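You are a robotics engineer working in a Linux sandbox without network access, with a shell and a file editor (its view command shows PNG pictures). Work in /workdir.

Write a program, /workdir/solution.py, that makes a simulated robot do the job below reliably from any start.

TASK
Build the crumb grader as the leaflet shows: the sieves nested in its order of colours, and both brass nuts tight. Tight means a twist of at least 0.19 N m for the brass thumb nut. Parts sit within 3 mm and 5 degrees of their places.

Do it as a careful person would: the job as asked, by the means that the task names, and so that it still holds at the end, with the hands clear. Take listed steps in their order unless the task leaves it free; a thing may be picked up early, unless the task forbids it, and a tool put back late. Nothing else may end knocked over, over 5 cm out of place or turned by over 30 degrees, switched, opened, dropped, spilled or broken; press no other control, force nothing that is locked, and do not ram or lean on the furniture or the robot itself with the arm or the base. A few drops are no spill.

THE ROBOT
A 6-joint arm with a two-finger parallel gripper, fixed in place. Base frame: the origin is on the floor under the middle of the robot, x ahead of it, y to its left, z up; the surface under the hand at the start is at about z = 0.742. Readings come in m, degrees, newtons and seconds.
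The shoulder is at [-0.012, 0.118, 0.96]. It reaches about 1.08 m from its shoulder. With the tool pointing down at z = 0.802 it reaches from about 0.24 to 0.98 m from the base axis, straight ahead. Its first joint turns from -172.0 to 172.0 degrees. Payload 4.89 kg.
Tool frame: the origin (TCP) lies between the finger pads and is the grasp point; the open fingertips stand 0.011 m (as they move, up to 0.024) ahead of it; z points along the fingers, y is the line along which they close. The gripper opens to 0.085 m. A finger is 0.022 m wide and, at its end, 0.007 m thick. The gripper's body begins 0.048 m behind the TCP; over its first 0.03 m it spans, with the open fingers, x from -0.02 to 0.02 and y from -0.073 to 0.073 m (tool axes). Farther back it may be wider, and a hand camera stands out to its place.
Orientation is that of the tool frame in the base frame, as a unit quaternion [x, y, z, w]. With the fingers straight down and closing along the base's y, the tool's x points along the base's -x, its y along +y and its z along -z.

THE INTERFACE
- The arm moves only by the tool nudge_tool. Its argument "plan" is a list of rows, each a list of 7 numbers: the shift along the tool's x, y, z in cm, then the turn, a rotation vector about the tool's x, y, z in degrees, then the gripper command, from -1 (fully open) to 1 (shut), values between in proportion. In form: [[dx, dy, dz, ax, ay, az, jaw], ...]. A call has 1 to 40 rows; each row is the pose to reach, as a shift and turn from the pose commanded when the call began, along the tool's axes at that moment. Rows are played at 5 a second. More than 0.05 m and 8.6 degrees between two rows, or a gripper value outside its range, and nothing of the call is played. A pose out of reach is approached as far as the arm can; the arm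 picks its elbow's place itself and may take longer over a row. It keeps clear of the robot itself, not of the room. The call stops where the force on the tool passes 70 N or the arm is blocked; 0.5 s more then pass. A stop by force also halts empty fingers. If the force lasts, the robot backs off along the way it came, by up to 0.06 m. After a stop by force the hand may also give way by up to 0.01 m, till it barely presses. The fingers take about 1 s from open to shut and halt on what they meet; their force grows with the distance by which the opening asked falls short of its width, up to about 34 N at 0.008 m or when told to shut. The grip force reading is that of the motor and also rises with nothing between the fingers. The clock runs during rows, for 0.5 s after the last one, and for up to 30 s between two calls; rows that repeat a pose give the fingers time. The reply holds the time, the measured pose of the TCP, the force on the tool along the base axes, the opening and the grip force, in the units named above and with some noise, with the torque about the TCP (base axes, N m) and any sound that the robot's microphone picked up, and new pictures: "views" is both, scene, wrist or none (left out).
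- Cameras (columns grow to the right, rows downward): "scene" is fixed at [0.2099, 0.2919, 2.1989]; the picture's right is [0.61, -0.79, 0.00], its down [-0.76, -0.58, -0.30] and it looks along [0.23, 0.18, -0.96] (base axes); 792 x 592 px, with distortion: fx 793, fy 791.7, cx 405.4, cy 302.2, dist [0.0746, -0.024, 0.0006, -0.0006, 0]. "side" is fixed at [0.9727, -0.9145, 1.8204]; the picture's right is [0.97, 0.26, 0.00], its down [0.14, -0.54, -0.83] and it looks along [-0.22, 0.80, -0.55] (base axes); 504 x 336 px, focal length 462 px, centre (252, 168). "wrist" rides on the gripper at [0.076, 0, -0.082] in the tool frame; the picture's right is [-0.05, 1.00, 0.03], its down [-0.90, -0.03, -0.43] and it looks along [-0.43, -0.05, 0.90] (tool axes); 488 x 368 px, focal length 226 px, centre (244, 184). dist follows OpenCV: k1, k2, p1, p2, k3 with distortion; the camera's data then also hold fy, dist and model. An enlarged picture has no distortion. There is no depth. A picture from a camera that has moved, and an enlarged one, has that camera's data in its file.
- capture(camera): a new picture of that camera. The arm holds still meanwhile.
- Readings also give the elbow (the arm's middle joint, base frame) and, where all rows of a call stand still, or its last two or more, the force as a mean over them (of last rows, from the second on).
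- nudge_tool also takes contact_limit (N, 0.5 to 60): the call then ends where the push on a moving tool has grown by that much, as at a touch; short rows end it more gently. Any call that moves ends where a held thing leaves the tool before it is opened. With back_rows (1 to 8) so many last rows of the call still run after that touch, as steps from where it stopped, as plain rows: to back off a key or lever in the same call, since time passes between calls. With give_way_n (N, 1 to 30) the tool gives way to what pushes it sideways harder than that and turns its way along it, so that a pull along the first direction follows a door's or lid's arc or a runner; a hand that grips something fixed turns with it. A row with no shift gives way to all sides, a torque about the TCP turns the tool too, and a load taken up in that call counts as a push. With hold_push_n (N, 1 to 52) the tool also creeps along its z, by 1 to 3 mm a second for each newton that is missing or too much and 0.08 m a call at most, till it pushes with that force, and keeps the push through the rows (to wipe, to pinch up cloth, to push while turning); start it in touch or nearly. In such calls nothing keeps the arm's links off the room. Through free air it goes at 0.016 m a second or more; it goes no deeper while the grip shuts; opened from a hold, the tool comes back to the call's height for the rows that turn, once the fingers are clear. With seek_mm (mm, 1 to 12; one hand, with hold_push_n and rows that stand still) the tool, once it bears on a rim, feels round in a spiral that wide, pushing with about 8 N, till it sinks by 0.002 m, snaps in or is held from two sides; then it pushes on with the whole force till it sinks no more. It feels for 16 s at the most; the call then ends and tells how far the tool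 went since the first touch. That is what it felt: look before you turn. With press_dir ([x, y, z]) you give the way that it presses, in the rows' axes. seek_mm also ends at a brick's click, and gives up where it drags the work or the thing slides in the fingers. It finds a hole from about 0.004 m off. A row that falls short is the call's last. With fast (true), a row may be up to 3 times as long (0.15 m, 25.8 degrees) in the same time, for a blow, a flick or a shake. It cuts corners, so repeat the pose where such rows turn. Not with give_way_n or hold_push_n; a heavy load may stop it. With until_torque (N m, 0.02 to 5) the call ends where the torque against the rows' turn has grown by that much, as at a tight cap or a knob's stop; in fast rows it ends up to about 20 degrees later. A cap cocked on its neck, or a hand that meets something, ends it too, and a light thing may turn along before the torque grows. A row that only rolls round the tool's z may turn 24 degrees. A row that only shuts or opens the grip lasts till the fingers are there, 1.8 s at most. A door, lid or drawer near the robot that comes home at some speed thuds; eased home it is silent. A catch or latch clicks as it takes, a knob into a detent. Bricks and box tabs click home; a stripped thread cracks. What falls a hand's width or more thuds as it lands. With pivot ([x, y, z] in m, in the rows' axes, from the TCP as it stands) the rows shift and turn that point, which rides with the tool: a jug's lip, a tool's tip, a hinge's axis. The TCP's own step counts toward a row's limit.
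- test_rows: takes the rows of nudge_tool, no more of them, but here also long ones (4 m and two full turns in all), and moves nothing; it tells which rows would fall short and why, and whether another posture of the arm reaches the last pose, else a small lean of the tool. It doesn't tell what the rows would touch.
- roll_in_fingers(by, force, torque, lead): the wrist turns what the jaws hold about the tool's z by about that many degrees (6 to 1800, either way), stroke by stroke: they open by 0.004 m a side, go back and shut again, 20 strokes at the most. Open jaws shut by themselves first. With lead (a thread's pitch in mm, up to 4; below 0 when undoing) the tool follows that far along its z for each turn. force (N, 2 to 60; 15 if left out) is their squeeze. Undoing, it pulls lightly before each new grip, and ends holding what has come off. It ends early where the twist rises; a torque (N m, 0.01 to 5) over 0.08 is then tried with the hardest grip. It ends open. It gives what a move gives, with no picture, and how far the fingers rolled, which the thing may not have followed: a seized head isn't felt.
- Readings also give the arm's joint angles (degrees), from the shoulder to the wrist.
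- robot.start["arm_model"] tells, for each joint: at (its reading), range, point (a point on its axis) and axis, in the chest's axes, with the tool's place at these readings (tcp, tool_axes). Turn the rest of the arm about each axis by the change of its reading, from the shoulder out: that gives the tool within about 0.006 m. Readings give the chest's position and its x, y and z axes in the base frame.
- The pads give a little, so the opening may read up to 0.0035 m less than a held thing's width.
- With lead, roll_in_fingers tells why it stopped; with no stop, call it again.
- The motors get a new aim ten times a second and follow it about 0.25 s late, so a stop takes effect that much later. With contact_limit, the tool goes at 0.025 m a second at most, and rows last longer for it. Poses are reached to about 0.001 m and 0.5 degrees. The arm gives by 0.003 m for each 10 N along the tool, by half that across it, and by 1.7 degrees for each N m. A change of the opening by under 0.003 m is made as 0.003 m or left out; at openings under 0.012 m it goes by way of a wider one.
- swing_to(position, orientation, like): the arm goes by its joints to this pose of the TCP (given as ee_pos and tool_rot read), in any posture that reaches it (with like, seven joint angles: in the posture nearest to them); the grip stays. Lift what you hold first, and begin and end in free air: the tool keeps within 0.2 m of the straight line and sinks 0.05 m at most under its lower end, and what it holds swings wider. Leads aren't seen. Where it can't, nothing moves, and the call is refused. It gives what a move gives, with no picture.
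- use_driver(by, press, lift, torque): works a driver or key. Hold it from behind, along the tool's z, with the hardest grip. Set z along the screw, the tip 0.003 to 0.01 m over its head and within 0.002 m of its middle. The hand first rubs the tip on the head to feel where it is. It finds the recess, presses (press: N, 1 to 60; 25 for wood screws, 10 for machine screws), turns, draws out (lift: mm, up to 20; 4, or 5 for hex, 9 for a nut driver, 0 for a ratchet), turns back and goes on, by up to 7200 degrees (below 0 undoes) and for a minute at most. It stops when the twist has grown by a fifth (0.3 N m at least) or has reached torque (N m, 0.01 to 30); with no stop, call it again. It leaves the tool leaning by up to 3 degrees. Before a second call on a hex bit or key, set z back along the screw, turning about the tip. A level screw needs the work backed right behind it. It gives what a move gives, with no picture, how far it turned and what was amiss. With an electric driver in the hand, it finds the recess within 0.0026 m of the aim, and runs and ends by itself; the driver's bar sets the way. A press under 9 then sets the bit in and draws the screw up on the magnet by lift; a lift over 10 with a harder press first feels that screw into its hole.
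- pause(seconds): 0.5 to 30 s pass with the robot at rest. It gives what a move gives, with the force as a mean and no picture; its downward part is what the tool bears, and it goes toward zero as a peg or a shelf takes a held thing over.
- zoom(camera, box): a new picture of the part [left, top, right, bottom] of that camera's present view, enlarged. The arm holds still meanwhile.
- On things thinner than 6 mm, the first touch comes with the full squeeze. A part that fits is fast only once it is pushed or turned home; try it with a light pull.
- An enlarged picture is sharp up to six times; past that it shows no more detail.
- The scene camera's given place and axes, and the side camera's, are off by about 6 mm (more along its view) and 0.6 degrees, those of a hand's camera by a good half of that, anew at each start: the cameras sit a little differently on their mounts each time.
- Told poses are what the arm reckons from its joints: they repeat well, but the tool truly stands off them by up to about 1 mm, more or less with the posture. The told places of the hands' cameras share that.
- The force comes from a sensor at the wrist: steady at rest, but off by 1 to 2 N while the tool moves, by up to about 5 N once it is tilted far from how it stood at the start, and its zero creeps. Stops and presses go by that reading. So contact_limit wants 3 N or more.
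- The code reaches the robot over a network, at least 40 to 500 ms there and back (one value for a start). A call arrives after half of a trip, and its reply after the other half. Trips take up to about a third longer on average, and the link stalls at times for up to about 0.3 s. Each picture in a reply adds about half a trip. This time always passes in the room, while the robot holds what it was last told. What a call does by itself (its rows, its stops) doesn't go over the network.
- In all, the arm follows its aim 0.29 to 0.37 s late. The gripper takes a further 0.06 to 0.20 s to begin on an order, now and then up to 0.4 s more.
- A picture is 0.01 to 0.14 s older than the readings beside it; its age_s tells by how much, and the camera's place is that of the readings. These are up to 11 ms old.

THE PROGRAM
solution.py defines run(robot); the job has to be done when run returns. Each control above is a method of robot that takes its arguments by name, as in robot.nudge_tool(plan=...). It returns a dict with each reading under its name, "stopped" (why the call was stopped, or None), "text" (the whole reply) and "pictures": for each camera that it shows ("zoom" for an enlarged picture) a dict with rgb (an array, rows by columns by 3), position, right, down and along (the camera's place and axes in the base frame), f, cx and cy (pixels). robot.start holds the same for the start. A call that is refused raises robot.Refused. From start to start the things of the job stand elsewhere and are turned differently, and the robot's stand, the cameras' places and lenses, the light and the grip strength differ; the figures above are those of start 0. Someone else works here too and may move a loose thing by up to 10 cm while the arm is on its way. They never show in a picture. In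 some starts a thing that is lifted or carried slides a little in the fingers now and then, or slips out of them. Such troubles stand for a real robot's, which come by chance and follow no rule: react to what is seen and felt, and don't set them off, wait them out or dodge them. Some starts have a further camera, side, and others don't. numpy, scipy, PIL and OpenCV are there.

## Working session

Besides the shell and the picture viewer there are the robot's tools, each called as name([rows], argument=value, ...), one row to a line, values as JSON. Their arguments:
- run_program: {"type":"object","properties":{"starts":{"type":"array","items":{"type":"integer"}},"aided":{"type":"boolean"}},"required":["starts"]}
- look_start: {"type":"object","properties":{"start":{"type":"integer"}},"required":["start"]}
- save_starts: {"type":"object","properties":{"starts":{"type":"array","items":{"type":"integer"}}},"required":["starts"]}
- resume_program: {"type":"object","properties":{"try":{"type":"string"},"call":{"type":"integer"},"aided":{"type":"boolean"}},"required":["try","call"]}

Start 0 reads:
time_s: 0.0
ee_pos: [0.4812, 0.4135, 1.0262]
tool_rot: [-0.001, 1.0, 0.0, 0.0]
contact_force: [0.0, 0.0, 0.0]
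torque: [0.0, 0.0, 0.0]
opening: 0.0853
grasp_force: 0.0
joint angles: [31.4, 13.2, 0.0, 92.4, 105.6, 90.0, 31.3]
elbow: [0.14, 0.057, 1.374]
chest position: [-0.0001, 0.0001, 0.9599]
chest axes: [[1.0, 0.0, 0.0], [0.0, 1.0, 0.0], [0.0, 0.0, 1.0]]
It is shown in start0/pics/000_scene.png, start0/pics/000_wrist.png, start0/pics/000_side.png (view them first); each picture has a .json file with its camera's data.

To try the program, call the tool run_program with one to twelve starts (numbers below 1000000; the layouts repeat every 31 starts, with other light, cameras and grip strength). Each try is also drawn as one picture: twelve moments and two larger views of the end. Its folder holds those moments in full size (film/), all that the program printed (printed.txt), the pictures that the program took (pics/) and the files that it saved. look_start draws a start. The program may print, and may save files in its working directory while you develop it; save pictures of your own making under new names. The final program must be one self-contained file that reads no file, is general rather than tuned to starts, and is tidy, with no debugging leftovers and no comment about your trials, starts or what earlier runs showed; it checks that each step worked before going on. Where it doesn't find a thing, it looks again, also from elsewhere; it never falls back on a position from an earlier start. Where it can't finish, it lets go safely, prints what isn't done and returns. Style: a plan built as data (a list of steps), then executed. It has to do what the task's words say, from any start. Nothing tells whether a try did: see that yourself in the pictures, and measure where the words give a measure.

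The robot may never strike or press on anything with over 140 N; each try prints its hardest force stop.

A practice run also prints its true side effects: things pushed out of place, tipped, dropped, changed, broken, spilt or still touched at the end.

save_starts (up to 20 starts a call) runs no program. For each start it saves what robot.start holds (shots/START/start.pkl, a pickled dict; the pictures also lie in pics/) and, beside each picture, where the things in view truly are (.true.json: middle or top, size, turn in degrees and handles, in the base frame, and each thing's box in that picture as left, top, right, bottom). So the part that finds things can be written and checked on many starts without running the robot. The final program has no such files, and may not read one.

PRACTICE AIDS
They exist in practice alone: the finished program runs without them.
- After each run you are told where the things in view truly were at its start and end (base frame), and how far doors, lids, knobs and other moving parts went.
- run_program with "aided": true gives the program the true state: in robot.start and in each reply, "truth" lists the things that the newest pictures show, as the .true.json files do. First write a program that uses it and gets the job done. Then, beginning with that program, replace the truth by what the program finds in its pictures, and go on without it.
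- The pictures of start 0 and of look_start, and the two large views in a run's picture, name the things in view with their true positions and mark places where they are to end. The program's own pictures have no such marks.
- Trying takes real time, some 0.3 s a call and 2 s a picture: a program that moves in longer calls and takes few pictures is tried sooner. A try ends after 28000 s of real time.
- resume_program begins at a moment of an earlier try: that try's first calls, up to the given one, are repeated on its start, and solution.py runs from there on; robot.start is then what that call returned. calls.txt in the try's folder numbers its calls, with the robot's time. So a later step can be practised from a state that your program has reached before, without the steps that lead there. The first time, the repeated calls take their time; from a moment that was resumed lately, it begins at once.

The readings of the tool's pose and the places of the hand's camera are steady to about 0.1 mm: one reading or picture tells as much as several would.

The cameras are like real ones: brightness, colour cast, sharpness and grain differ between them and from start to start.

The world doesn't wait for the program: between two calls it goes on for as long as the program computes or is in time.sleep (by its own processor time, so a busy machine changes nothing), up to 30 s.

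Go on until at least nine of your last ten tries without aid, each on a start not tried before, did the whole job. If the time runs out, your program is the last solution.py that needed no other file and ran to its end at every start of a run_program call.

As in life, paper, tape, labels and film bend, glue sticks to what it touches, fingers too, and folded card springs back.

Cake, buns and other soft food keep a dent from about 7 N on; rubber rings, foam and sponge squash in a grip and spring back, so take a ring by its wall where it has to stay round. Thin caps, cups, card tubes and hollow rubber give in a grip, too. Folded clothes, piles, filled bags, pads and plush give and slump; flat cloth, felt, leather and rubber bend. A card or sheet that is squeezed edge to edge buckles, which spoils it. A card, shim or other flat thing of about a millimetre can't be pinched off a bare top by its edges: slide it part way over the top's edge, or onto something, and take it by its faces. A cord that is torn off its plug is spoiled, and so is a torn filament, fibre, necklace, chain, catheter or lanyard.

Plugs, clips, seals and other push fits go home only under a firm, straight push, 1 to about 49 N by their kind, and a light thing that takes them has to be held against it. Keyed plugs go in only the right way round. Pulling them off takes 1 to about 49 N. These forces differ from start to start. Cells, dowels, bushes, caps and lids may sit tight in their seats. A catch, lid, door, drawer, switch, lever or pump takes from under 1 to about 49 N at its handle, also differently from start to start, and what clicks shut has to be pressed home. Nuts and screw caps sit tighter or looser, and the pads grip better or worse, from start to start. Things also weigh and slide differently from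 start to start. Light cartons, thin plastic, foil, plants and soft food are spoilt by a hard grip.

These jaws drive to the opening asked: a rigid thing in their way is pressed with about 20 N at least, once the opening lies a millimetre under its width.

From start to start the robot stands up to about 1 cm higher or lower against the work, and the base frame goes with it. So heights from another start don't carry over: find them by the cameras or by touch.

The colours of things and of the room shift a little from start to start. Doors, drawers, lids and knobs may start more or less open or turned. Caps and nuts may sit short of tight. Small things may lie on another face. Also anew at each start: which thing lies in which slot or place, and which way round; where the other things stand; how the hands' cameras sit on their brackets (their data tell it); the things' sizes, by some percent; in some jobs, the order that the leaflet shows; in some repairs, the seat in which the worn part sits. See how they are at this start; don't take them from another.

```bash
cd /workdir; ls -laR . | head -50; cat start0/pics/*.json; nproc; free -g; python3 -c "import cv2, scipy, numpy; print(cv2.__version__, scipy.__version__, numpy.__version__)"
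```

```text
.:
total 16
drwxr-xr-x  4 agent agent 4096 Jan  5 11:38 .
drwxr-xr-x 22 root  root  4096 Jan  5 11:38 ..
drwxr-xr-x  2 agent agent 4096 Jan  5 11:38 pics
drwxr-xr-x  3 agent agent 4096 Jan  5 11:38 start0

./pics:
total 8
drwxr-xr-x 2 agent agent 4096 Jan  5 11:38 .
drwxr-xr-x 4 agent agent 4096 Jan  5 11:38 ..

./start0:
total 12
drwxr-xr-x 3 agent agent 4096 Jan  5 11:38 .
drwxr-xr-x 4 agent agent 4096 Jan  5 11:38 ..
drwxr-xr-x 2 agent agent 4096 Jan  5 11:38 pics

./start0/pics:
total 1220
drwxr-xr-x 2 agent agent   4096 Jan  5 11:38 .
drwxr-xr-x 3 agent agent   4096 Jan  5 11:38 ..
-rw-r--r-- 1 agent agent    275 Jan  1  1970 000_scene.json
-rw-r--r-- 1 agent agent 706302 Jan  1  1970 000_scene.png
-rw-r--r-- 1 agent agent    198 Jan  1  1970 000_side.json
-rw-r--r-- 1 agent agent 269967 Jan  1  1970 000_side.png
-rw-r--r-- 1 agent agent    197 Jan  1  1970 000_wrist.json
-rw-r--r-- 1 agent agent 248006 Jan  1  1970 000_wrist.png
{"position": [0.2099, 0.2919, 2.1989], "right": [0.6067, -0.7949, 0.0], "down": [-0.7595, -0.5797, -0.2951], "along": [0.2346, 0.179, -0.9555], "f": 793.0, "cx": 405.4, "cy": 302.2, "fy": 791.7, "dist": [0.0746, -0.024, 0.0006, -0.0006, 0], "model": "radial", "age_s": 0.101}{"position": [0.9727, -0.9145, 1.8204], "right": [0.9659, 0.2588, 0.0], "down": [0.1435, -0.5357, -0.8321], "along": [-0.2154, 0.8038, -0.5546], "f": 461.6, "cx": 252.0, "cy": 168.0, "age_s": 0.085}{"position": [0.4049, 0.4131, 1.1078], "right": [0.0493, 0.9985, -0.026], "down": [0.9001, -0.033, 0.4345], "along": [0.433, -0.0448, -0.9003], "f": 226.4, "cx": 244.0, "cy": 184.0, "age_s": 0.051}2
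               total        used        free      shared  buff/cache   available
Mem:               3           0           3           0           0           3
Swap:              0           0           0
4.12.0 1.16.1 2.3.5
```

View /workdir/start0/pics/000_scene.png

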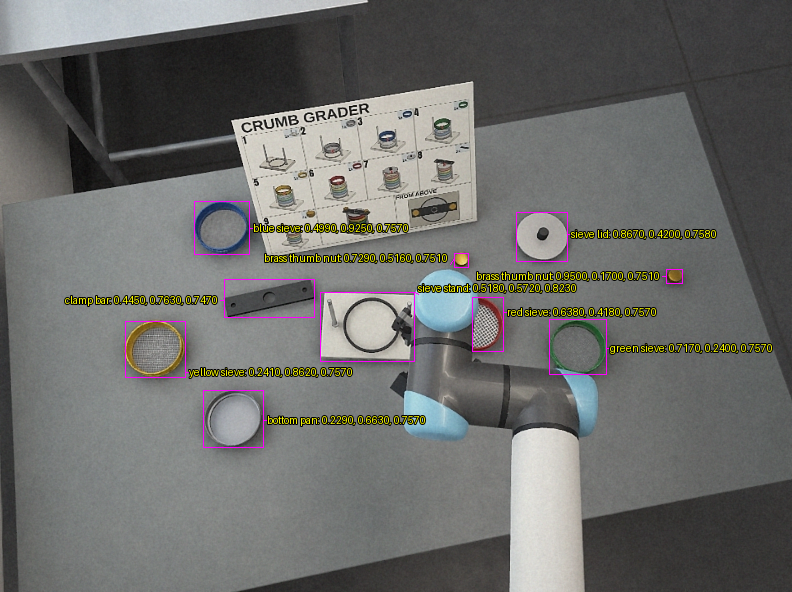

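View /workdir/start0/pics/000_wrist.png

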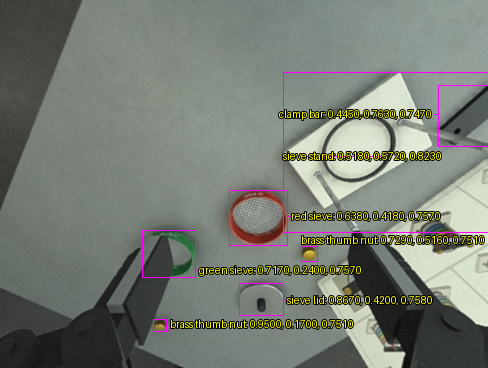

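View /workdir/start0/pics/000_side.png

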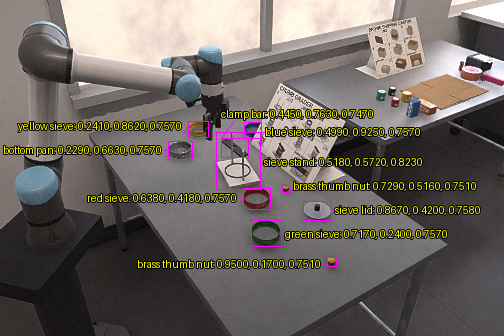

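save_starts(starts=[0,1,2,3,4,5,6,7,8,9,10,11,12,13,14,15,16,17,18,19])

```text
shots/0: start.pkl, pics/000_scene.true.json, pics/000_wrist.true.json, pics/000_side.true.json
shots/1: start.pkl, pics/000_scene.true.json, pics/000_wrist.true.json, pics/000_side.true.json
shots/2: start.pkl, pics/000_scene.true.json, pics/000_wrist.true.json, pics/000_side.true.json
shots/3: start.pkl, pics/000_scene.true.json, pics/000_wrist.true.json, pics/000_side.true.json
shots/4: start.pkl, pics/000_scene.true.json, pics/000_wrist.true.json, pics/000_side.true.json
shots/5: start.pkl, pics/000_scene.true.json, pics/000_wrist.true.json, pics/000_side.true.json
shots/6: start.pkl, pics/000_scene.true.json, pics/000_wrist.true.json, pics/000_side.true.json
shots/7: start.pkl, pics/000_scene.true.json, pics/000_wrist.true.json, pics/000_side.true.json
shots/8: start.pkl, pics/000_scene.true.json, pics/000_wrist.true.json, pics/000_side.true.json
shots/9: start.pkl, pics/000_scene.true.json, pics/000_wrist.true.json, pics/000_side.true.json
shots/10: start.pkl, pics/000_scene.true.json, pics/000_wrist.true.json, pics/000_side.true.json
shots/11: start.pkl, pics/000_scene.true.json, pics/000_wrist.true.json, pics/000_side.true.json
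shots/12: start.pkl, pics/000_scene.true.json, pics/000_wrist.true.json, pics/000_side.true.json
shots/13: start.pkl, pics/000_scene.true.json, pics/000_wrist.true.json, pics/000_side.true.json
shots/14: start.pkl, pics/000_scene.true.json, pics/000_wrist.true.json, pics/000_side.true.json
shots/15: start.pkl, pics/000_scene.true.json, pics/000_wrist.true.json, pics/000_side.true.json
shots/16: start.pkl, pics/000_scene.true.json, pics/000_wrist.true.json, pics/000_side.true.json
shots/17: start.pkl, pics/000_scene.true.json, pics/000_wrist.true.json, pics/000_side.true.json
shots/18: start.pkl, pics/000_scene.true.json, pics/000_wrist.true.json, pics/000_side.true.json
shots/19: start.pkl, pics/000_scene.true.json, pics/000_wrist.true.json, pics/000_side.true.json
```

```bash
cd /workdir; ls -R shots | head -40; cat shots/0/pics/*scene*.true.json; python3 -c "
import pickle
d=pickle.load(open('shots/0/start.pkl','rb'))
for k,v in d.items():
    if k=='pictures':
        for c,p in v.items(): print(c,{a:(b if a!='rgb' else b.shape) for a,b in p.items()})
    else: print(k,v)
"
```

```text
shots:
0
1
10
11
12
13
14
15
16
17
18
19
2
3
4
5
6
7
8
9

shots/0:
pics
start.pkl

shots/0/pics:
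000_scene.json
000_scene.png
000_scene.true.json
000_side.json
000_side.png
000_side.true.json
000_wrist.json
000_wrist.png
000_wrist.true.json

shots/1:
pics
start.pkl
{"time_s": 0.0, "things": [{"name": "sieve stand", "centre": [0.518, 0.572, 0.823], "size": [0.186, 0.127, 0.163], "yaw": -55.0, "tilt": 0, "foot_top_z": [0.742, 0.905], "box": [320, 292, 414, 361]}, {"name": "bottom pan", "centre": [0.229, 0.663, 0.757], "size": [0.101, 0.101, 0.03], "yaw": 61.0, "tilt": 0, "foot_top_z": [0.742, 0.772], "box": [203, 390, 263, 447]}, {"name": "blue sieve", "centre": [0.499, 0.925, 0.757], "size": [0.101, 0.101, 0.03], "yaw": -63.0, "tilt": 0, "foot_top_z": [0.742, 0.772], "box": [194, 201, 249, 254]}, {"name": "green sieve", "centre": [0.717, 0.24, 0.757], "size": [0.101, 0.101, 0.03], "yaw": -102.0, "tilt": 0, "foot_top_z": [0.742, 0.772], "box": [549, 319, 606, 374]}, {"name": "yellow sieve", "centre": [0.241, 0.862, 0.757], "size": [0.101, 0.101, 0.03], "yaw": 37.0, "tilt": 0, "foot_top_z": [0.742, 0.772], "box": [125, 321, 185, 377]}, {"name": "red sieve", "centre": [0.638, 0.418, 0.757], "size": [0.101, 0.101, 0.03], "yaw": 160.0, "tilt": 0, "foot_top_z": [0.742, 0.772], "box": [472, 297, 503, 351]}, {"name": "sieve lid", "centre": [0.867, 0.42, 0.758], "size": [0.101, 0.101, 0.031], "yaw": 39.0, "tilt": 0, "foot_top_z": [0.742, 0.773], "box": [516, 212, 567, 261]}, {"name": "clamp bar", "centre": [0.445, 0.763, 0.747], "size": [0.166, 0.037, 0.01], "yaw": -40.0, "tilt": 0, "foot_top_z": [0.742, 0.752], "box": [224, 279, 314, 317]}, {"name": "brass thumb nut", "centre": [0.729, 0.516, 0.751], "size": [0.027, 0.027, 0.019], "yaw": 47.0, "tilt": 0, "foot_top_z": [0.742, 0.761], "box": [454, 253, 468, 267]}, {"name": "brass thumb nut", "centre": [0.95, 0.17, 0.751], "size":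 [0.027, 0.027, 0.019], "yaw": -11.0, "tilt": 0, "foot_top_z": [0.742, 0.761], "box": [666, 269, 682, 283]}]}stopped None
text time_s: 0.0
ee_pos: [0.4812, 0.4135, 1.0262]
tool_rot: [-0.001, 1.0, 0.0, 0.0]
contact_force: [0.0, 0.0, 0.0]
torque: [0.0, 0.0, 0.0]
opening: 0.0853
grasp_force: 0.0
joint angles: [31.4, 13.2, 0.0, 92.4, 105.6, 90.0, 31.3]
elbow: [0.14, 0.057, 1.374]
chest position: [-0.0001, 0.0001, 0.9599]
chest axes: [[1.0, 0.0, 0.0], [0.0, 1.0, 0.0], [0.0, 0.0, 1.0]]
time_s 0.0
ee_pos [0.4812, 0.4135, 1.0262]
tool_rot [-0.001, 1.0, 0.0, 0.0]
contact_force [0.0, 0.0, 0.0]
torque [0.0, 0.0, 0.0]
opening 0.0853
grasp_force 0.0
joint angles [31.4, 13.2, 0.0, 92.4, 105.6, 90.0, 31.3]
elbow [0.14, 0.057, 1.374]
chest position [-0.0001, 0.0001, 0.9599]
chest axes [[1.0, 0.0, 0.0], [0.0, 1.0, 0.0], [0.0, 0.0, 1.0]]
scene {'position': array([0.2099, 0.2919, 2.1989]), 'right': array([ 0.6067, -0.7949,  0.    ]), 'down': array([-0.7595, -0.5797, -0.2951]), 'along': array([ 0.2346,  0.179 , -0.9555]), 'f': 793.0, 'cx': 405.4, 'cy': 302.2, 'fy': 791.7, 'dist': array([ 0.0746, -0.024 ,  0.0006, -0.0006,  0.    ]), 'model': 'radial', 'age_s': 0.101, 'rgb': (592, 792, 3)}
wrist {'position': array([0.4049, 0.4131, 1.1078]), 'right': array([ 0.0493,  0.9985, -0.026 ]), 'down': array([ 0.9001, -0.033 ,  0.4345]), 'along': array([ 0.433 , -0.0448, -0.9003]), 'f': 226.4, 'cx': 244.0, 'cy': 184.0, 'age_s': 0.051, 'rgb': (368, 488, 3)}
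side {'position': array([ 0.9727, -0.9145,  1.8204]), 'right': array([0.9659, 0.2588, 0.    ]), 'down': array([ 0.1435, -0.5357, -0.8321]), 'along': array([-0.2154,  0.8038, -0.5546]), 'f': 461.6, 'cx': 252.0, 'cy': 168.0, 'age_s': 0.085, 'rgb': (336, 504, 3)}
arm_model {'at': [31.37, 13.25, 0.0, 92.38, 105.65, 89.98, 31.31], 'range': [[-170.0, 170.0], [-95.0, 112.0], [0.0, 0.0], [2.0, 164.0], [-66.0, 273.0], [-170.0, 170.0], [-175.0, 175.0]], 'point': [[0.06, 0.0, 0.0], [-0.0118, 0.1178, 0.0], [-0.0118, 0.1178, 0.0], [0.1395, 0.0567, 0.4137], [0.4619, 0.2532, 0.3081], [0.3957, 0.3616, 0.3081], [0.4811, 0.4137, 0.2081]], 'axis': [[0.0, 0.0, 1.0], [-0.5205, 0.8539, 0.0], [0.0, 0.0, 0.0], [-0.5205, 0.8539, 0.0], [0.5205, -0.8539, 0.0], [-0.8539, -0.5205, -0.0003], [0.0001, 0.0004, -1.0]], 'slides': [False, False, False, False, False, False, False], 'tcp': [0.4812, 0.4138, 0.0661], 'tool_axes': [[-1.0, -0.001, -0.0001], [-0.001, 1.0, 0.0004], [0.0001, 0.0004, -1.0]]}
```

save_starts(starts=[20,21,22,23,24,25,26,27,28,29,30,31,32,33,34,35,36,37,38,39])

```text
shots/20: start.pkl, pics/000_scene.true.json, pics/000_wrist.true.json, pics/000_side.true.json
shots/21: start.pkl, pics/000_scene.true.json, pics/000_wrist.true.json, pics/000_side.true.json
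shots/22: start.pkl, pics/000_scene.true.json, pics/000_wrist.true.json, pics/000_side.true.json
shots/23: start.pkl, pics/000_scene.true.json, pics/000_wrist.true.json, pics/000_side.true.json
shots/24: start.pkl, pics/000_scene.true.json, pics/000_wrist.true.json, pics/000_side.true.json
shots/25: start.pkl, pics/000_scene.true.json, pics/000_wrist.true.json, pics/000_side.true.json
shots/26: start.pkl, pics/000_scene.true.json, pics/000_wrist.true.json, pics/000_side.true.json
shots/27: start.pkl, pics/000_scene.true.json, pics/000_wrist.true.json, pics/000_side.true.json
shots/28: start.pkl, pics/000_scene.true.json, pics/000_wrist.true.json, pics/000_side.true.json
shots/29: start.pkl, pics/000_scene.true.json, pics/000_wrist.true.json, pics/000_side.true.json
shots/30: start.pkl, pics/000_scene.true.json, pics/000_wrist.true.json, pics/000_side.true.json
shots/31: start.pkl, pics/000_scene.true.json, pics/000_wrist.true.json, pics/000_side.true.json
shots/32: start.pkl, pics/000_scene.true.json, pics/000_wrist.true.json, pics/000_side.true.json
shots/33: start.pkl, pics/000_scene.true.json, pics/000_wrist.true.json, pics/000_side.true.json
shots/34: start.pkl, pics/000_scene.true.json, pics/000_wrist.true.json, pics/000_side.true.json
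shots/35: start.pkl, pics/000_scene.true.json, pics/000_wrist.true.json, pics/000_side.true.json
shots/36: start.pkl, pics/000_scene.true.json, pics/000_wrist.true.json, pics/000_side.true.json
shots/37: start.pkl, pics/000_scene.true.json, pics/000_wrist.true.json, pics/000_side.true.json
shots/38: start.pkl, pics/000_scene.true.json, pics/000_wrist.true.json, pics/000_side.true.json
shots/39: start.pkl, pics/000_scene.true.json, pics/000_wrist.true.json, pics/000_side.true.json
```

```bash
cd /workdir; mkdir -p v; cat > mont.py <<'E'
import sys, cv2, numpy as np
def mont(ims, cols, w=None):
    if w: ims=[cv2.resize(i,(w,int(i.shape[0]*w/i.shape[1])),interpolation=cv2.INTER_AREA if w<i.shape[1] else cv2.INTER_CUBIC) for i in ims]
    H=max(i.shape[0] for i in ims); W=max(i.shape[1] for i in ims)
    rows=(len(ims)+cols-1)//cols
    o=np.zeros((rows*H,cols*W,3),np.uint8)
    for k,i in enumerate(ims): o[k//cols*H:k//cols*H+i.shape[0],k%cols*W:k%cols*W+i.shape[1]]=i
    return o
if __name__=='__main__':
    out,cols,w=sys.argv[1],int(sys.argv[2]),int(sys.argv[3])
    cv2.imwrite(out,mont([cv2.imread(f) for f in sys.argv[4:]],cols,w or None))
E
python3 mont.py v/a.png 3 640 shots/{1,2,3,4,5,6,7,8,9}/pics/000_scene.png
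python3 - <<'E'
import json,pickle,numpy as np
for s in range(40):
    d=pickle.load(open(f'shots/{s}/start.pkl','rb'))
    t=json.load(open(f'shots/{s}/pics/000_scene.true.json'))['things']
    p=d['pictures']
    st=[x for x in t if x['name']=='sieve stand']
    print(s,d['ee_pos'],d['tool_rot'],list(p),p['scene']['position'],p['scene']['rgb'].shape,p['scene']['f'],p['wrist']['f'],len(t),st and (st[0]['centre'],st[0]['size'],st[0]['yaw'],st[0]['foot_top_z']))
E
```

```text
0 [0.4812, 0.4135, 1.0262] [-0.001, 1.0, 0.0, 0.0] ['scene', 'wrist', 'side'] [0.2099 0.2919 2.1989] (592, 792, 3) 793.0 226.4 10 ([0.518, 0.572, 0.823], [0.186, 0.127, 0.163], -55.0, [0.742, 0.905])
1 [0.4896, 0.3275, 1.0431] [-0.001, 1.0, 0.0, -0.001] ['scene', 'wrist', 'side'] [0.2322 0.2863 1.8962] (592, 792, 3) 648.2 254.6 11 ([0.423, 0.481, 0.821], [0.177, 0.121, 0.155], -164.0, [0.744, 0.899])
2 [0.2401, 0.449, 1.0261] [0.0, 1.0, 0.0, 0.0] ['scene', 'wrist', 'side'] [0.7816 0.3408 1.9207] (592, 792, 3) 465.4 201.2 10 ([0.612, 0.21, 0.824], [0.182, 0.125, 0.16], -106.0, [0.744, 0.904])
3 [0.2612, 0.4281, 1.0685] [0.0, 1.0, 0.0, 0.002] ['scene', 'wrist', 'side'] [0.0441 0.2286 1.9271] (592, 792, 3) 617.6 217.2 10 ([0.206, 0.508, 0.83], [0.19, 0.13, 0.166], 152.0, [0.747, 0.913])
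4 [0.427, 0.1903, 1.0844] [-0.001, 1.0, 0.0, 0.0] ['scene', 'wrist', 'side'] [0.3007 0.0815 1.9677] (592, 792, 3) 605.0 238.9 10 ([0.624, 0.009, 0.826], [0.175, 0.12, 0.154], 69.0, [0.749, 0.903])
5 [0.3542, -0.2679, 0.9971] [-0.002, 1.0, 0.0, 0.0] ['scene', 'wrist', 'side'] [ 0.3675 -0.3884  1.9128] (592, 792, 3) 679.0 230.1 10 ([0.782, -0.118, 0.83], [0.182, 0.125, 0.16], 154.0, [0.75, 0.91])
6 [0.5594, -0.3187, 1.0399] [0.0, 1.0, 0.0, 0.0] ['scene', 'wrist', 'side'] [0.4132 0.1924 1.9254] (592, 792, 3) 595.7 213.5 10 ([0.733, 0.101, 0.83], [0.186, 0.127, 0.163], 82.0, [0.749, 0.912])
7 [0.4185, 0.4224, 1.0968] [0.0, 1.0, 0.0, 0.0] ['scene', 'wrist', 'side'] [0.4807 0.3009 1.9076] (592, 792, 3) 512.3 239.8 10 ([0.768, 0.06, 0.828], [0.184, 0.126, 0.161], -84.0, [0.747, 0.909])
8 [0.4345, -0.0349, 1.0267] [-0.002, 1.0, -0.001, 0.002] ['scene', 'wrist', 'side'] [0.3457 0.2869 1.8641] (592, 792, 3) 691.9 213.3 10 ([0.796, 0.111, 0.818], [0.188, 0.128, 0.164], 0.0, [0.736, 0.9])
9 [0.1725, 0.4157, 1.0742] [0.0, 1.0, 0.0, 0.0] ['scene', 'wrist', 'side'] [0.4324 0.6898 1.8945] (592, 792, 3) 664.3 237.8 10 ([0.357, 0.501, 0.81], [0.18, 0.123, 0.158], -130.0, [0.731, 0.889])
10 [0.3696, 0.3891, 1.0223] [0.0, 1.0, 0.0, 0.0] ['scene', 'wrist', 'side'] [0.3995 0.7273 1.8631] (592, 792, 3) 698.5 246.9 11 ([0.337, 0.61, 0.82], [0.185, 0.127, 0.162], -57.0, [0.739, 0.901])
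11 [0.6257, -0.0983, 1.0704] [-0.001, 1.0, 0.001, -0.001] ['scene', 'wrist', 'side'] [0.4427 0.1259 2.3039] (592, 792, 3) 793.0 230.9 11 ([0.529, 0.095, 0.825], [0.186, 0.127, 0.163], -91.0, [0.743, 0.906])
12 [0.2986, 0.5475, 1.0385] [0.0, 1.0, 0.0, 0.0] ['scene', 'wrist', 'side'] [0.8861 0.329  1.8139] (592, 792, 3) 588.7 248.5 10 ([0.448, 0.328, 0.819], [0.18, 0.123, 0.158], -152.0, [0.74, 0.898])
13 [0.5309, 0.1793, 1.0309] [0.001, 1.0, 0.0, 0.0] ['scene', 'wrist', 'side'] [0.149  0.4182 1.9318] (592, 792, 3) 564.9 237.5 10 ([0.464, 0.523, 0.817], [0.179, 0.122, 0.157], -29.0, [0.739, 0.896])
14 [0.524, 0.199, 1.0419] [0.0, 1.0, 0.0, 0.0] ['scene', 'wrist', 'side'] [0.3791 0.0688 1.8683] (592, 792, 3) 543.7 220.3 10 ([0.538, 0.411, 0.826], [0.183, 0.125, 0.16], -31.0, [0.746, 0.906])
15 [0.3886, 0.3014, 1.0737] [0.0, 1.0, 0.0, 0.0] ['scene', 'wrist', 'side'] [0.0707 0.4639 1.9107] (592, 792, 3) 703.6 218.5 10 ([0.541, 0.56, 0.824], [0.18, 0.123, 0.158], -158.0, [0.745, 0.903])
16 [0.529, 0.1842, 0.9938] [0.001, 1.0, 0.0, 0.0] ['scene', 'wrist', 'side'] [ 4.3540e-01 -8.0000e-04  1.9113e+00] (592, 792, 3) 619.9 236.9 10 ([0.584, 0.409, 0.818], [0.189, 0.129, 0.165], -132.0, [0.735, 0.901])
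17 [0.5562, 0.2875, 1.0012] [0.0, 1.0, 0.0, 0.001] ['scene', 'wrist', 'side'] [0.2277 0.3015 1.9323] (592, 792, 3) 598.2 247.7 10 ([0.436, 0.498, 0.814], [0.187, 0.128, 0.164], -30.0, [0.732, 0.896])
18 [0.2822, 0.3418, 1.0021] [0.0, 1.0, 0.0, -0.001] ['scene', 'wrist', 'side'] [0.3626 0.1215 1.9172] (592, 792, 3) 543.4 214.8 10 ([0.413, 0.504, 0.828], [0.19, 0.13, 0.166], 132.0, [0.745, 0.911])
19 [0.2906, 0.4745, 1.0287] [-0.001, 1.0, 0.0, 0.001] ['scene', 'wrist', 'side'] [0.5919 0.7009 1.8894] (592, 792, 3) 646.6 221.1 11 ([0.386, 0.456, 0.826], [0.185, 0.127, 0.162], 137.0, [0.745, 0.907])
20 [0.0746, 0.5785, 1.0229] [-0.001, 1.0, -0.001, 0.001] ['scene', 'wrist', 'side'] [0.3058 0.2346 1.9396] (592, 792, 3) 584.2 245.7 10 ([0.46, 0.498, 0.816], [0.182, 0.124, 0.159], -138.0, [0.737, 0.896])
21 [0.2309, 0.4423, 1.0797] [0.0, 1.0, 0.001, 0.0] ['scene', 'wrist', 'side'] [0.3753 0.0651 1.9062] (592, 792, 3) 660.7 249.6 10 ([0.568, 0.335, 0.81], [0.18, 0.123, 0.158], 39.0, [0.731, 0.889])
22 [0.3173, 0.3191, 1.0689] [-0.001, 1.0, -0.001, -0.001] ['scene', 'wrist', 'side'] [0.3123 0.1031 1.9248] (592, 792, 3) 708.9 247.1 10 ([0.539, 0.485, 0.816], [0.178, 0.121, 0.156], 100.0, [0.738, 0.893])
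23 [0.3863, 0.2794, 1.0285] [0.0, 1.0, 0.001, -0.001] ['scene', 'wrist', 'side'] [0.1025 0.3106 2.2235] (592, 792, 3) 800.9 226.6 10 ([0.44, 0.406, 0.822], [0.178, 0.122, 0.156], 16.0, [0.744, 0.9])
24 [0.4455, 0.4307, 1.0034] [0.0, 1.0, 0.0, -0.001] ['scene', 'wrist', 'side'] [-0.0108  0.3342  2.2417] (592, 792, 3) 745.1 202.5 11 ([0.528, 0.572, 0.82], [0.176, 0.121, 0.154], -33.0, [0.743, 0.897])
25 [0.6031, 0.1688, 1.0052] [-0.001, 1.0, 0.0, 0.0] ['scene', 'wrist', 'side'] [0.2074 0.3298 1.834 ] (592, 792, 3) 705.4 237.2 10 ([0.52, 0.509, 0.827], [0.188, 0.128, 0.164], 139.0, [0.744, 0.909])
26 [0.5562, -0.2543, 1.0203] [-0.001, 1.0, -0.002, 0.0] ['scene', 'wrist', 'side'] [ 1.0518 -0.2862  1.9368] (592, 792, 3) 678.1 230.6 11 ([0.716, -0.349, 0.82], [0.182, 0.124, 0.159], -162.0, [0.741, 0.9])
27 [0.5546, 0.0805, 1.0643] [0.0, 1.0, 0.0, 0.0] ['scene', 'wrist', 'side'] [ 0.6612 -0.0278  1.9379] (592, 792, 3) 418.6 226.9 11 ([0.713, 0.079, 0.816], [0.186, 0.127, 0.163], 10.0, [0.735, 0.898])
28 [0.344, 0.4442, 1.0006] [0.0, 1.0, 0.0, 0.0] ['scene', 'wrist', 'side'] [0.1626 0.0067 2.2271] (592, 792, 3) 754.8 225.0 11 ([0.517, 0.526, 0.818], [0.188, 0.129, 0.165], 136.0, [0.736, 0.901])
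29 [0.5254, 0.1943, 1.0148] [-0.001, 1.0, 0.0, 0.0] ['scene', 'wrist', 'side'] [0.1737 0.5048 1.9172] (592, 792, 3) 644.8 245.2 10 ([0.407, 0.574, 0.829], [0.183, 0.125, 0.161], 145.0, [0.748, 0.909])
30 [0.2597, 0.5254, 1.0793] [0.0, 1.0, 0.0, 0.0] ['scene', 'wrist', 'side'] [0.7035 0.6891 1.9015] (592, 792, 3) 603.6 215.1 10 ([0.501, 0.415, 0.812], [0.18, 0.123, 0.158], -113.0, [0.733, 0.891])
31 [0.296, 0.4909, 1.0239] [0.0, 1.0, 0.0, 0.0] ['scene', 'wrist', 'side'] [0.5268 0.8018 1.8945] (592, 792, 3) 628.4 228.0 10 ([0.518, 0.572, 0.823], [0.186, 0.127, 0.163], -55.0, [0.742, 0.905])
32 [0.202, 0.4137, 1.013] [0.0, 1.0, 0.0, 0.0] ['scene', 'wrist', 'side'] [0.2524 0.2781 1.9002] (592, 792, 3) 653.9 218.9 10 ([0.423, 0.481, 0.821], [0.177, 0.121, 0.155], -164.0, [0.744, 0.899])
33 [0.4779, 0.005, 0.9986] [0.0, 1.0, 0.0, 0.0] ['scene', 'wrist', 'side'] [0.1704 0.0599 2.2007] (592, 792, 3) 793.0 201.3 10 ([0.612, 0.21, 0.824], [0.182, 0.125, 0.16], -106.0, [0.744, 0.904])
34 [0.3244, 0.3108, 1.0848] [0.001, 1.0, 0.0, 0.0] ['scene', 'wrist', 'side'] [0.2018 0.2704 1.9776] (592, 792, 3) 621.1 240.9 10 ([0.206, 0.508, 0.83], [0.19, 0.13, 0.166], 152.0, [0.747, 0.913])
35 [0.4083, 0.2152, 1.048] [0.0, 1.0, 0.0, 0.0] ['scene', 'wrist', 'side'] [ 0.8769 -0.0227  1.9939] (592, 792, 3) 533.8 203.3 10 ([0.624, 0.009, 0.826], [0.175, 0.12, 0.154], 69.0, [0.749, 0.903])
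36 [0.5237, -0.049, 0.9982] [-0.001, 1.0, 0.0, 0.0] ['scene', 'wrist', 'side'] [0.2766 0.0271 2.2482] (592, 792, 3) 817.0 243.8 10 ([0.782, -0.118, 0.83], [0.182, 0.125, 0.16], 154.0, [0.75, 0.91])
37 [0.5218, 0.1331, 1.0993] [0.0, 1.0, 0.0, 0.0] ['scene', 'wrist', 'side'] [0.4208 0.2293 1.9229] (592, 792, 3) 526.2 211.9 10 ([0.733, 0.101, 0.83], [0.186, 0.127, 0.163], 82.0, [0.749, 0.912])
38 [0.5589, -0.0438, 1.0972] [0.0, 1.0, 0.0, 0.0] ['scene', 'wrist', 'side'] [0.4183 0.1973 1.9049] (592, 792, 3) 629.2 215.4 10 ([0.768, 0.06, 0.828], [0.184, 0.126, 0.161], -84.0, [0.747, 0.909])
39 [0.6338, -0.099, 0.9838] [0.0, 1.0, 0.0, 0.0] ['scene', 'wrist', 'side'] [0.4406 0.3487 1.8703] (592, 792, 3) 614.7 236.8 10 ([0.796, 0.111, 0.818], [0.188, 0.128, 0.164], 0.0, [0.736, 0.9])
```

View /workdir/v/a.png

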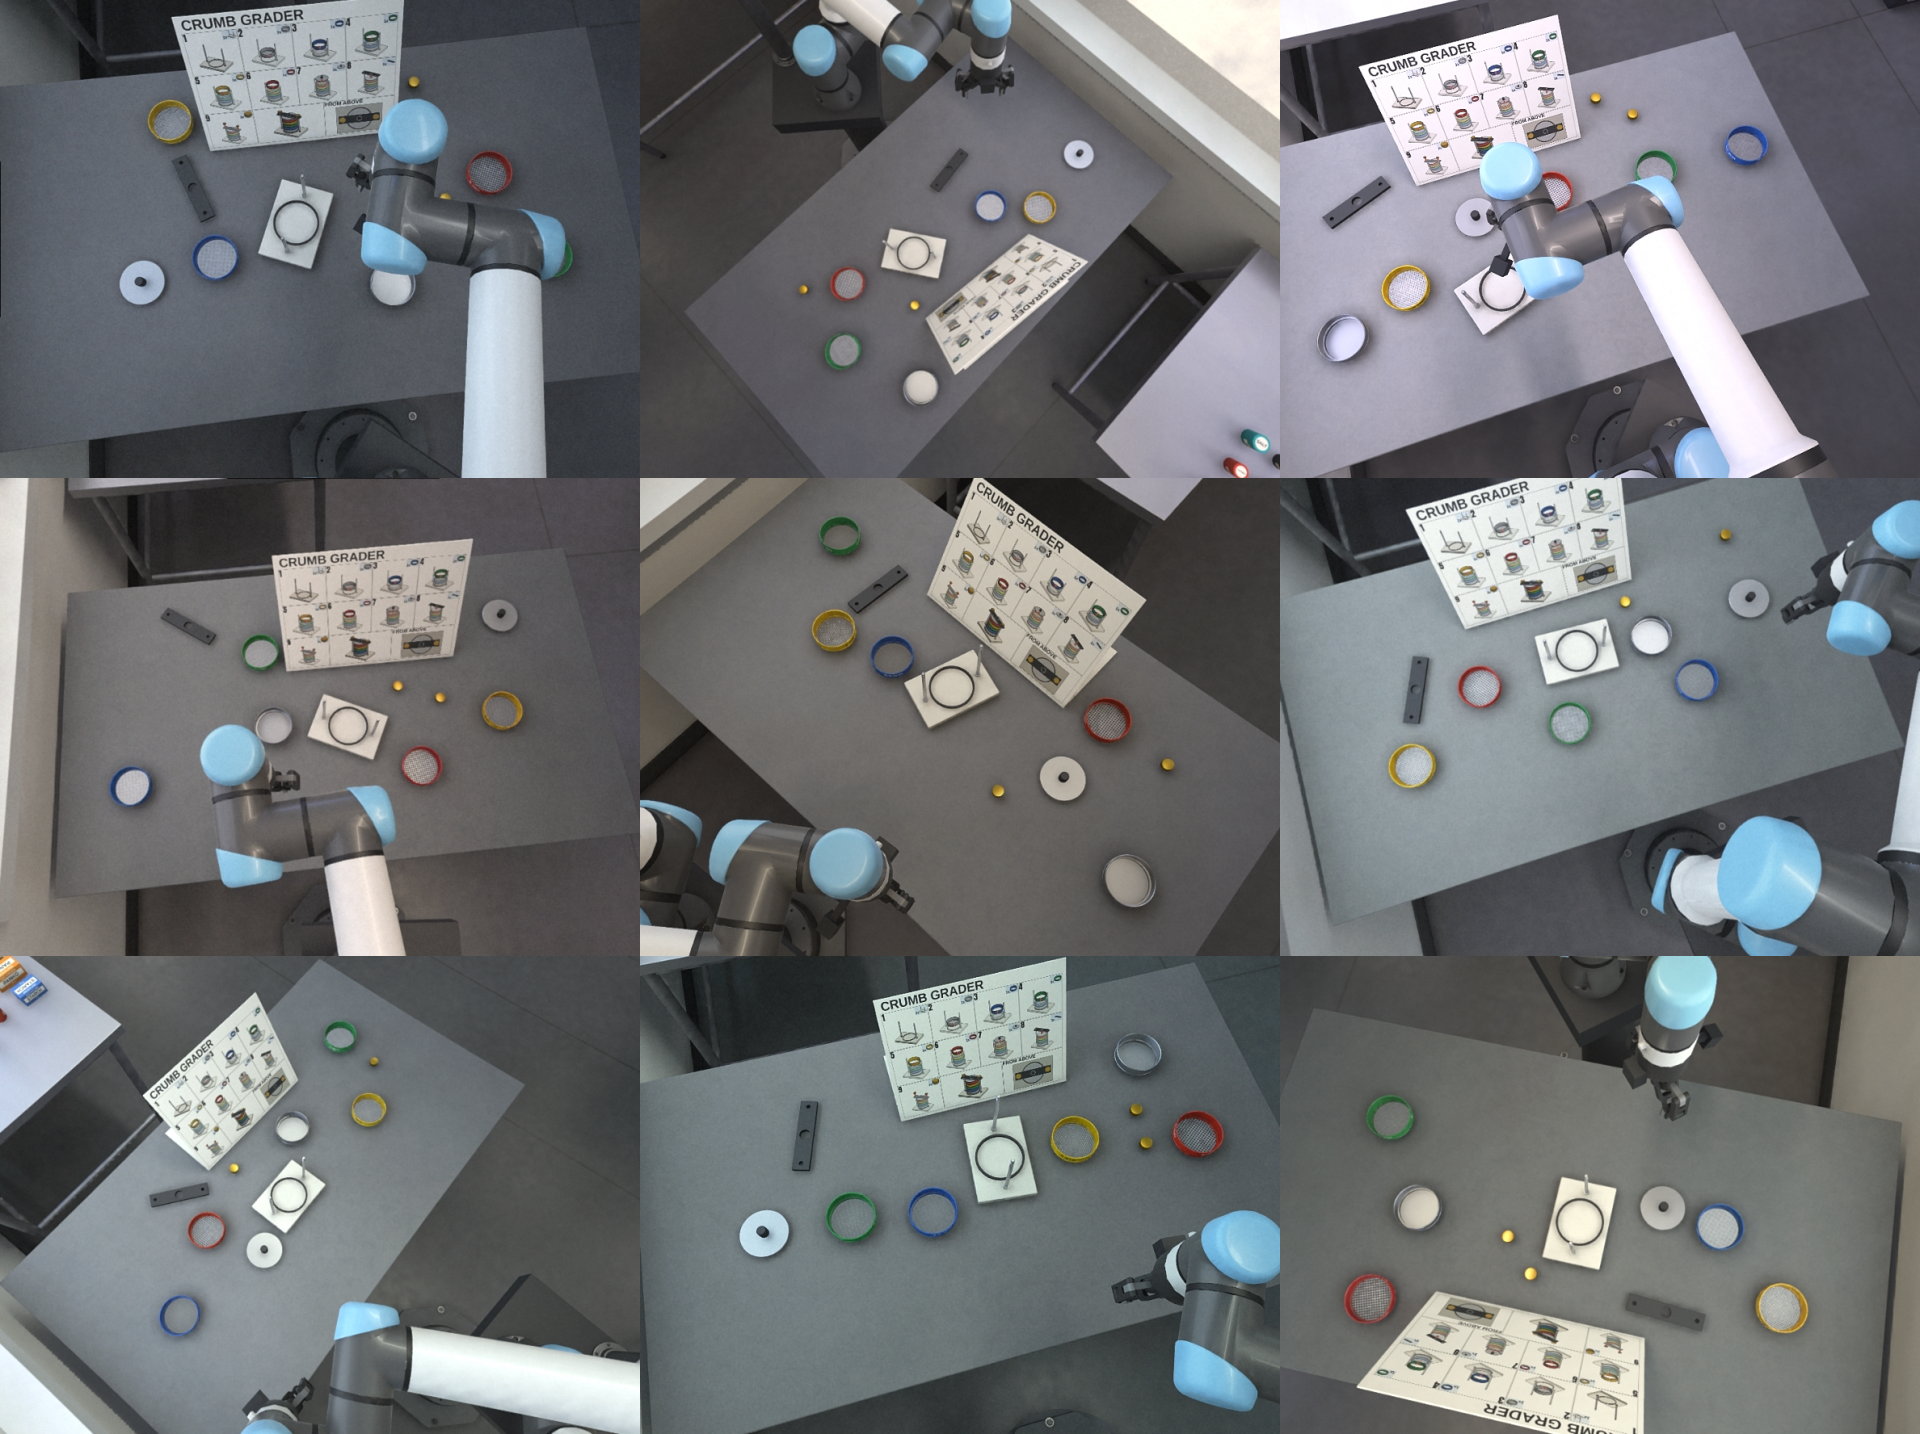

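```bash
cd /workdir; python3 mont.py v/a.png 4 480 shots/{10,11,12,13,14,15,16,17,18,19,20,21}/pics/000_scene.png;python3 mont.py v/b.png 3 600 shots/{22,23,24,25,26,27,28,29,30}/pics/000_scene.png
python3 - <<'E'
import json,pickle,numpy as np
for s in range(31):
    T={}
    for c in ['scene','wrist','side']:
        for x in json.load(open(f'shots/{s}/pics/000_{c}.true.json'))['things']:
            T[(x['name'],tuple(x['centre']))]=x
    t=list(T.values())
    rs=[np.hypot(x['centre'][0]-.06,x['centre'][1]) for x in t]
    dm=min((np.hypot(a['centre'][0]-b['centre'][0],a['centre'][1]-b['centre'][1])-a['size'][1]/2-b['size'][1]/2,a['name'],b['name']) for a in t for b in t if a is not b)
    print(s,len(t),'r %.2f %.2f'%(min(rs),max(rs)),t[int(np.argmax(rs))]['name'],'%.3f %s %s'%dm,[ (x['name'],x['tilt']) for x in t if x['tilt']], [x for x in t if not any(k in x['name'] for k in ['sieve','pan','bar','nut'])])
    if s in (3,4):
        for x in t: print('    ',x['name'],x['size'],x['foot_top_z'])
E
```

```text
0 10 r 0.68 1.02 blue sieve 0.070 brass thumb nut red sieve [] []
1 11 r 0.43 0.94 yellow sieve 0.054 brass thumb nut red sieve [] [{'name': 'grader leaflet', 'centre': [0.672, 0.637, 0.88], 'size': [0.43, 0.197, 0.271], 'yaw': -51.0, 'tilt': 0, 'foot_top_z': [0.744, 1.015], 'box': [264, 37, 403, 167]}]
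2 10 r 0.45 0.97 bottom pan 0.057 blue sieve yellow sieve [] []
3 10 r 0.53 0.96 clamp bar 0.064 bottom pan yellow sieve [] []
     sieve stand [0.19, 0.13, 0.166] [0.747, 0.913]
     bottom pan [0.103, 0.103, 0.031] [0.747, 0.778]
     blue sieve [0.103, 0.103, 0.031] [0.747, 0.778]
     green sieve [0.103, 0.103, 0.031] [0.747, 0.778]
     yellow sieve [0.103, 0.103, 0.031] [0.747, 0.778]
     red sieve [0.103, 0.103, 0.031] [0.747, 0.778]
     sieve lid [0.103, 0.103, 0.032] [0.747, 0.779]
     clamp bar [0.17, 0.038, 0.01] [0.747, 0.757]
     brass thumb nut [0.028, 0.028, 0.019] [0.747, 0.766]
     brass thumb nut [0.028, 0.028, 0.019] [0.747, 0.766]
4 10 r 0.49 0.96 sieve lid 0.081 sieve stand bottom pan [] []
     sieve stand [0.175, 0.12, 0.154] [0.749, 0.903]
     bottom pan [0.095, 0.095, 0.029] [0.749, 0.778]
     blue sieve [0.095, 0.095, 0.029] [0.749, 0.778]
     green sieve [0.095, 0.095, 0.029] [0.749, 0.778]
     yellow sieve [0.095, 0.095, 0.029] [0.749, 0.778]
     red sieve [0.095, 0.095, 0.029] [0.749, 0.778]
     sieve lid [0.095, 0.095, 0.03] [0.749, 0.779]
     clamp bar [0.157, 0.035, 0.009] [0.749, 0.759]
     brass thumb nut [0.025, 0.025, 0.018] [0.749, 0.767]
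     brass thumb nut [0.025, 0.025, 0.018] [0.749, 0.767]
5 10 r 0.68 1.04 brass thumb nut 0.046 blue sieve sieve stand [] []
6 10 r 0.51 0.89 clamp bar 0.047 bottom pan brass thumb nut [] []
7 10 r 0.68 1.06 green sieve 0.057 sieve lid sieve stand [] []
8 10 r 0.69 1.01 clamp bar 0.051 brass thumb nut red sieve [] []
9 10 r 0.57 0.87 red sieve 0.027 blue sieve sieve lid [] []
10 11 r 0.46 0.92 red sieve 0.016 blue sieve brass thumb nut [] [{'name': 'grader leaflet', 'centre': [0.624, 0.679, 0.864], 'size': [0.397, 0.182, 0.251], 'yaw': -39.0, 'tilt': 0, 'foot_top_z': [0.739, 0.99], 'box': [77, 0, 246, 170]}]
11 11 r 0.47 0.90 brass thumb nut 0.024 bottom pan sieve stand [] [{'name': 'grader leaflet', 'centre': [0.896, 0.089, 0.871], 'size': [0.404, 0.185, 0.255], 'yaw': -91.0, 'tilt': 0, 'foot_top_z': [0.743, 0.999], 'box': [123, 30, 247, 161]}]
12 10 r 0.51 0.94 clamp bar 0.032 bottom pan yellow sieve [] []
13 10 r 0.61 0.99 clamp bar 0.032 clamp bar yellow sieve [] []
14 10 r 0.57 0.93 brass thumb nut 0.050 brass thumb nut yellow sieve [] []
15 10 r 0.58 1.02 green sieve 0.059 clamp bar green sieve [] []
16 10 r 0.57 0.92 green sieve 0.022 brass thumb nut brass thumb nut [] []
17 10 r 0.57 0.99 clamp bar 0.045 brass thumb nut brass thumb nut [] []
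18 10 r 0.57 0.96 clamp bar 0.024 bottom pan red sieve [] []
19 11 r 0.54 1.00 brass thumb nut 0.031 sieve stand yellow sieve [] [{'name': 'grader leaflet', 'centre': [0.636, 0.699, 0.882], 'size': [0.433, 0.199, 0.273], 'yaw': -38.0, 'tilt': 0, 'foot_top_z': [0.745, 1.018], 'box': [263, 22, 394, 187]}]
20 10 r 0.56 0.88 brass thumb nut 0.038 bottom pan brass thumb nut [] []
21 10 r 0.55 0.98 clamp bar 0.053 green sieve sieve lid [] []
22 10 r 0.43 0.83 brass thumb nut 0.089 blue sieve sieve stand [] []
23 10 r 0.56 0.98 clamp bar 0.022 brass thumb nut red sieve [] []
24 11 r 0.60 0.97 clamp bar 0.025 brass thumb nut yellow sieve [] [{'name': 'grader leaflet', 'centre': [0.66, 0.727, 0.874], 'size': [0.414, 0.19, 0.262], 'yaw': -44.0, 'tilt': 0, 'foot_top_z': [0.743, 1.005], 'box': [222, 246, 442, 336]}]
25 10 r 0.47 0.95 clamp bar 0.027 brass thumb nut yellow sieve [] []
26 11 r 0.39 1.05 clamp bar 0.050 sieve stand yellow sieve [] [{'name': 'grader leaflet', 'centre': [0.463, -0.443, 0.874], 'size': [0.422, 0.194, 0.267], 'yaw': 95.0, 'tilt': 0, 'foot_top_z': [0.741, 1.007], 'box': [179, 37, 332, 193]}]
27 11 r 0.56 0.92 sieve lid 0.028 brass thumb nut yellow sieve [] [{'name': 'grader leaflet', 'centre': [0.933, 0.127, 0.868], 'size': [0.423, 0.194, 0.267], 'yaw': -85.0, 'tilt': 0, 'foot_top_z': [0.735, 1.002], 'box': [244, 52, 377, 189]}]
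28 11 r 0.49 0.93 clamp bar 0.019 brass thumb nut red sieve [] [{'name': 'grader leaflet', 'centre': [0.707, 0.633, 0.878], 'size': [0.449, 0.206, 0.284], 'yaw': -44.0, 'tilt': 0, 'foot_top_z': [0.736, 1.02], 'box': [263, 53, 394, 203]}]
29 10 r 0.59 0.99 yellow sieve 0.056 bottom pan brass thumb nut [] []
30 10 r 0.58 0.98 clamp bar 0.047 red sieve sieve lid [] []
```

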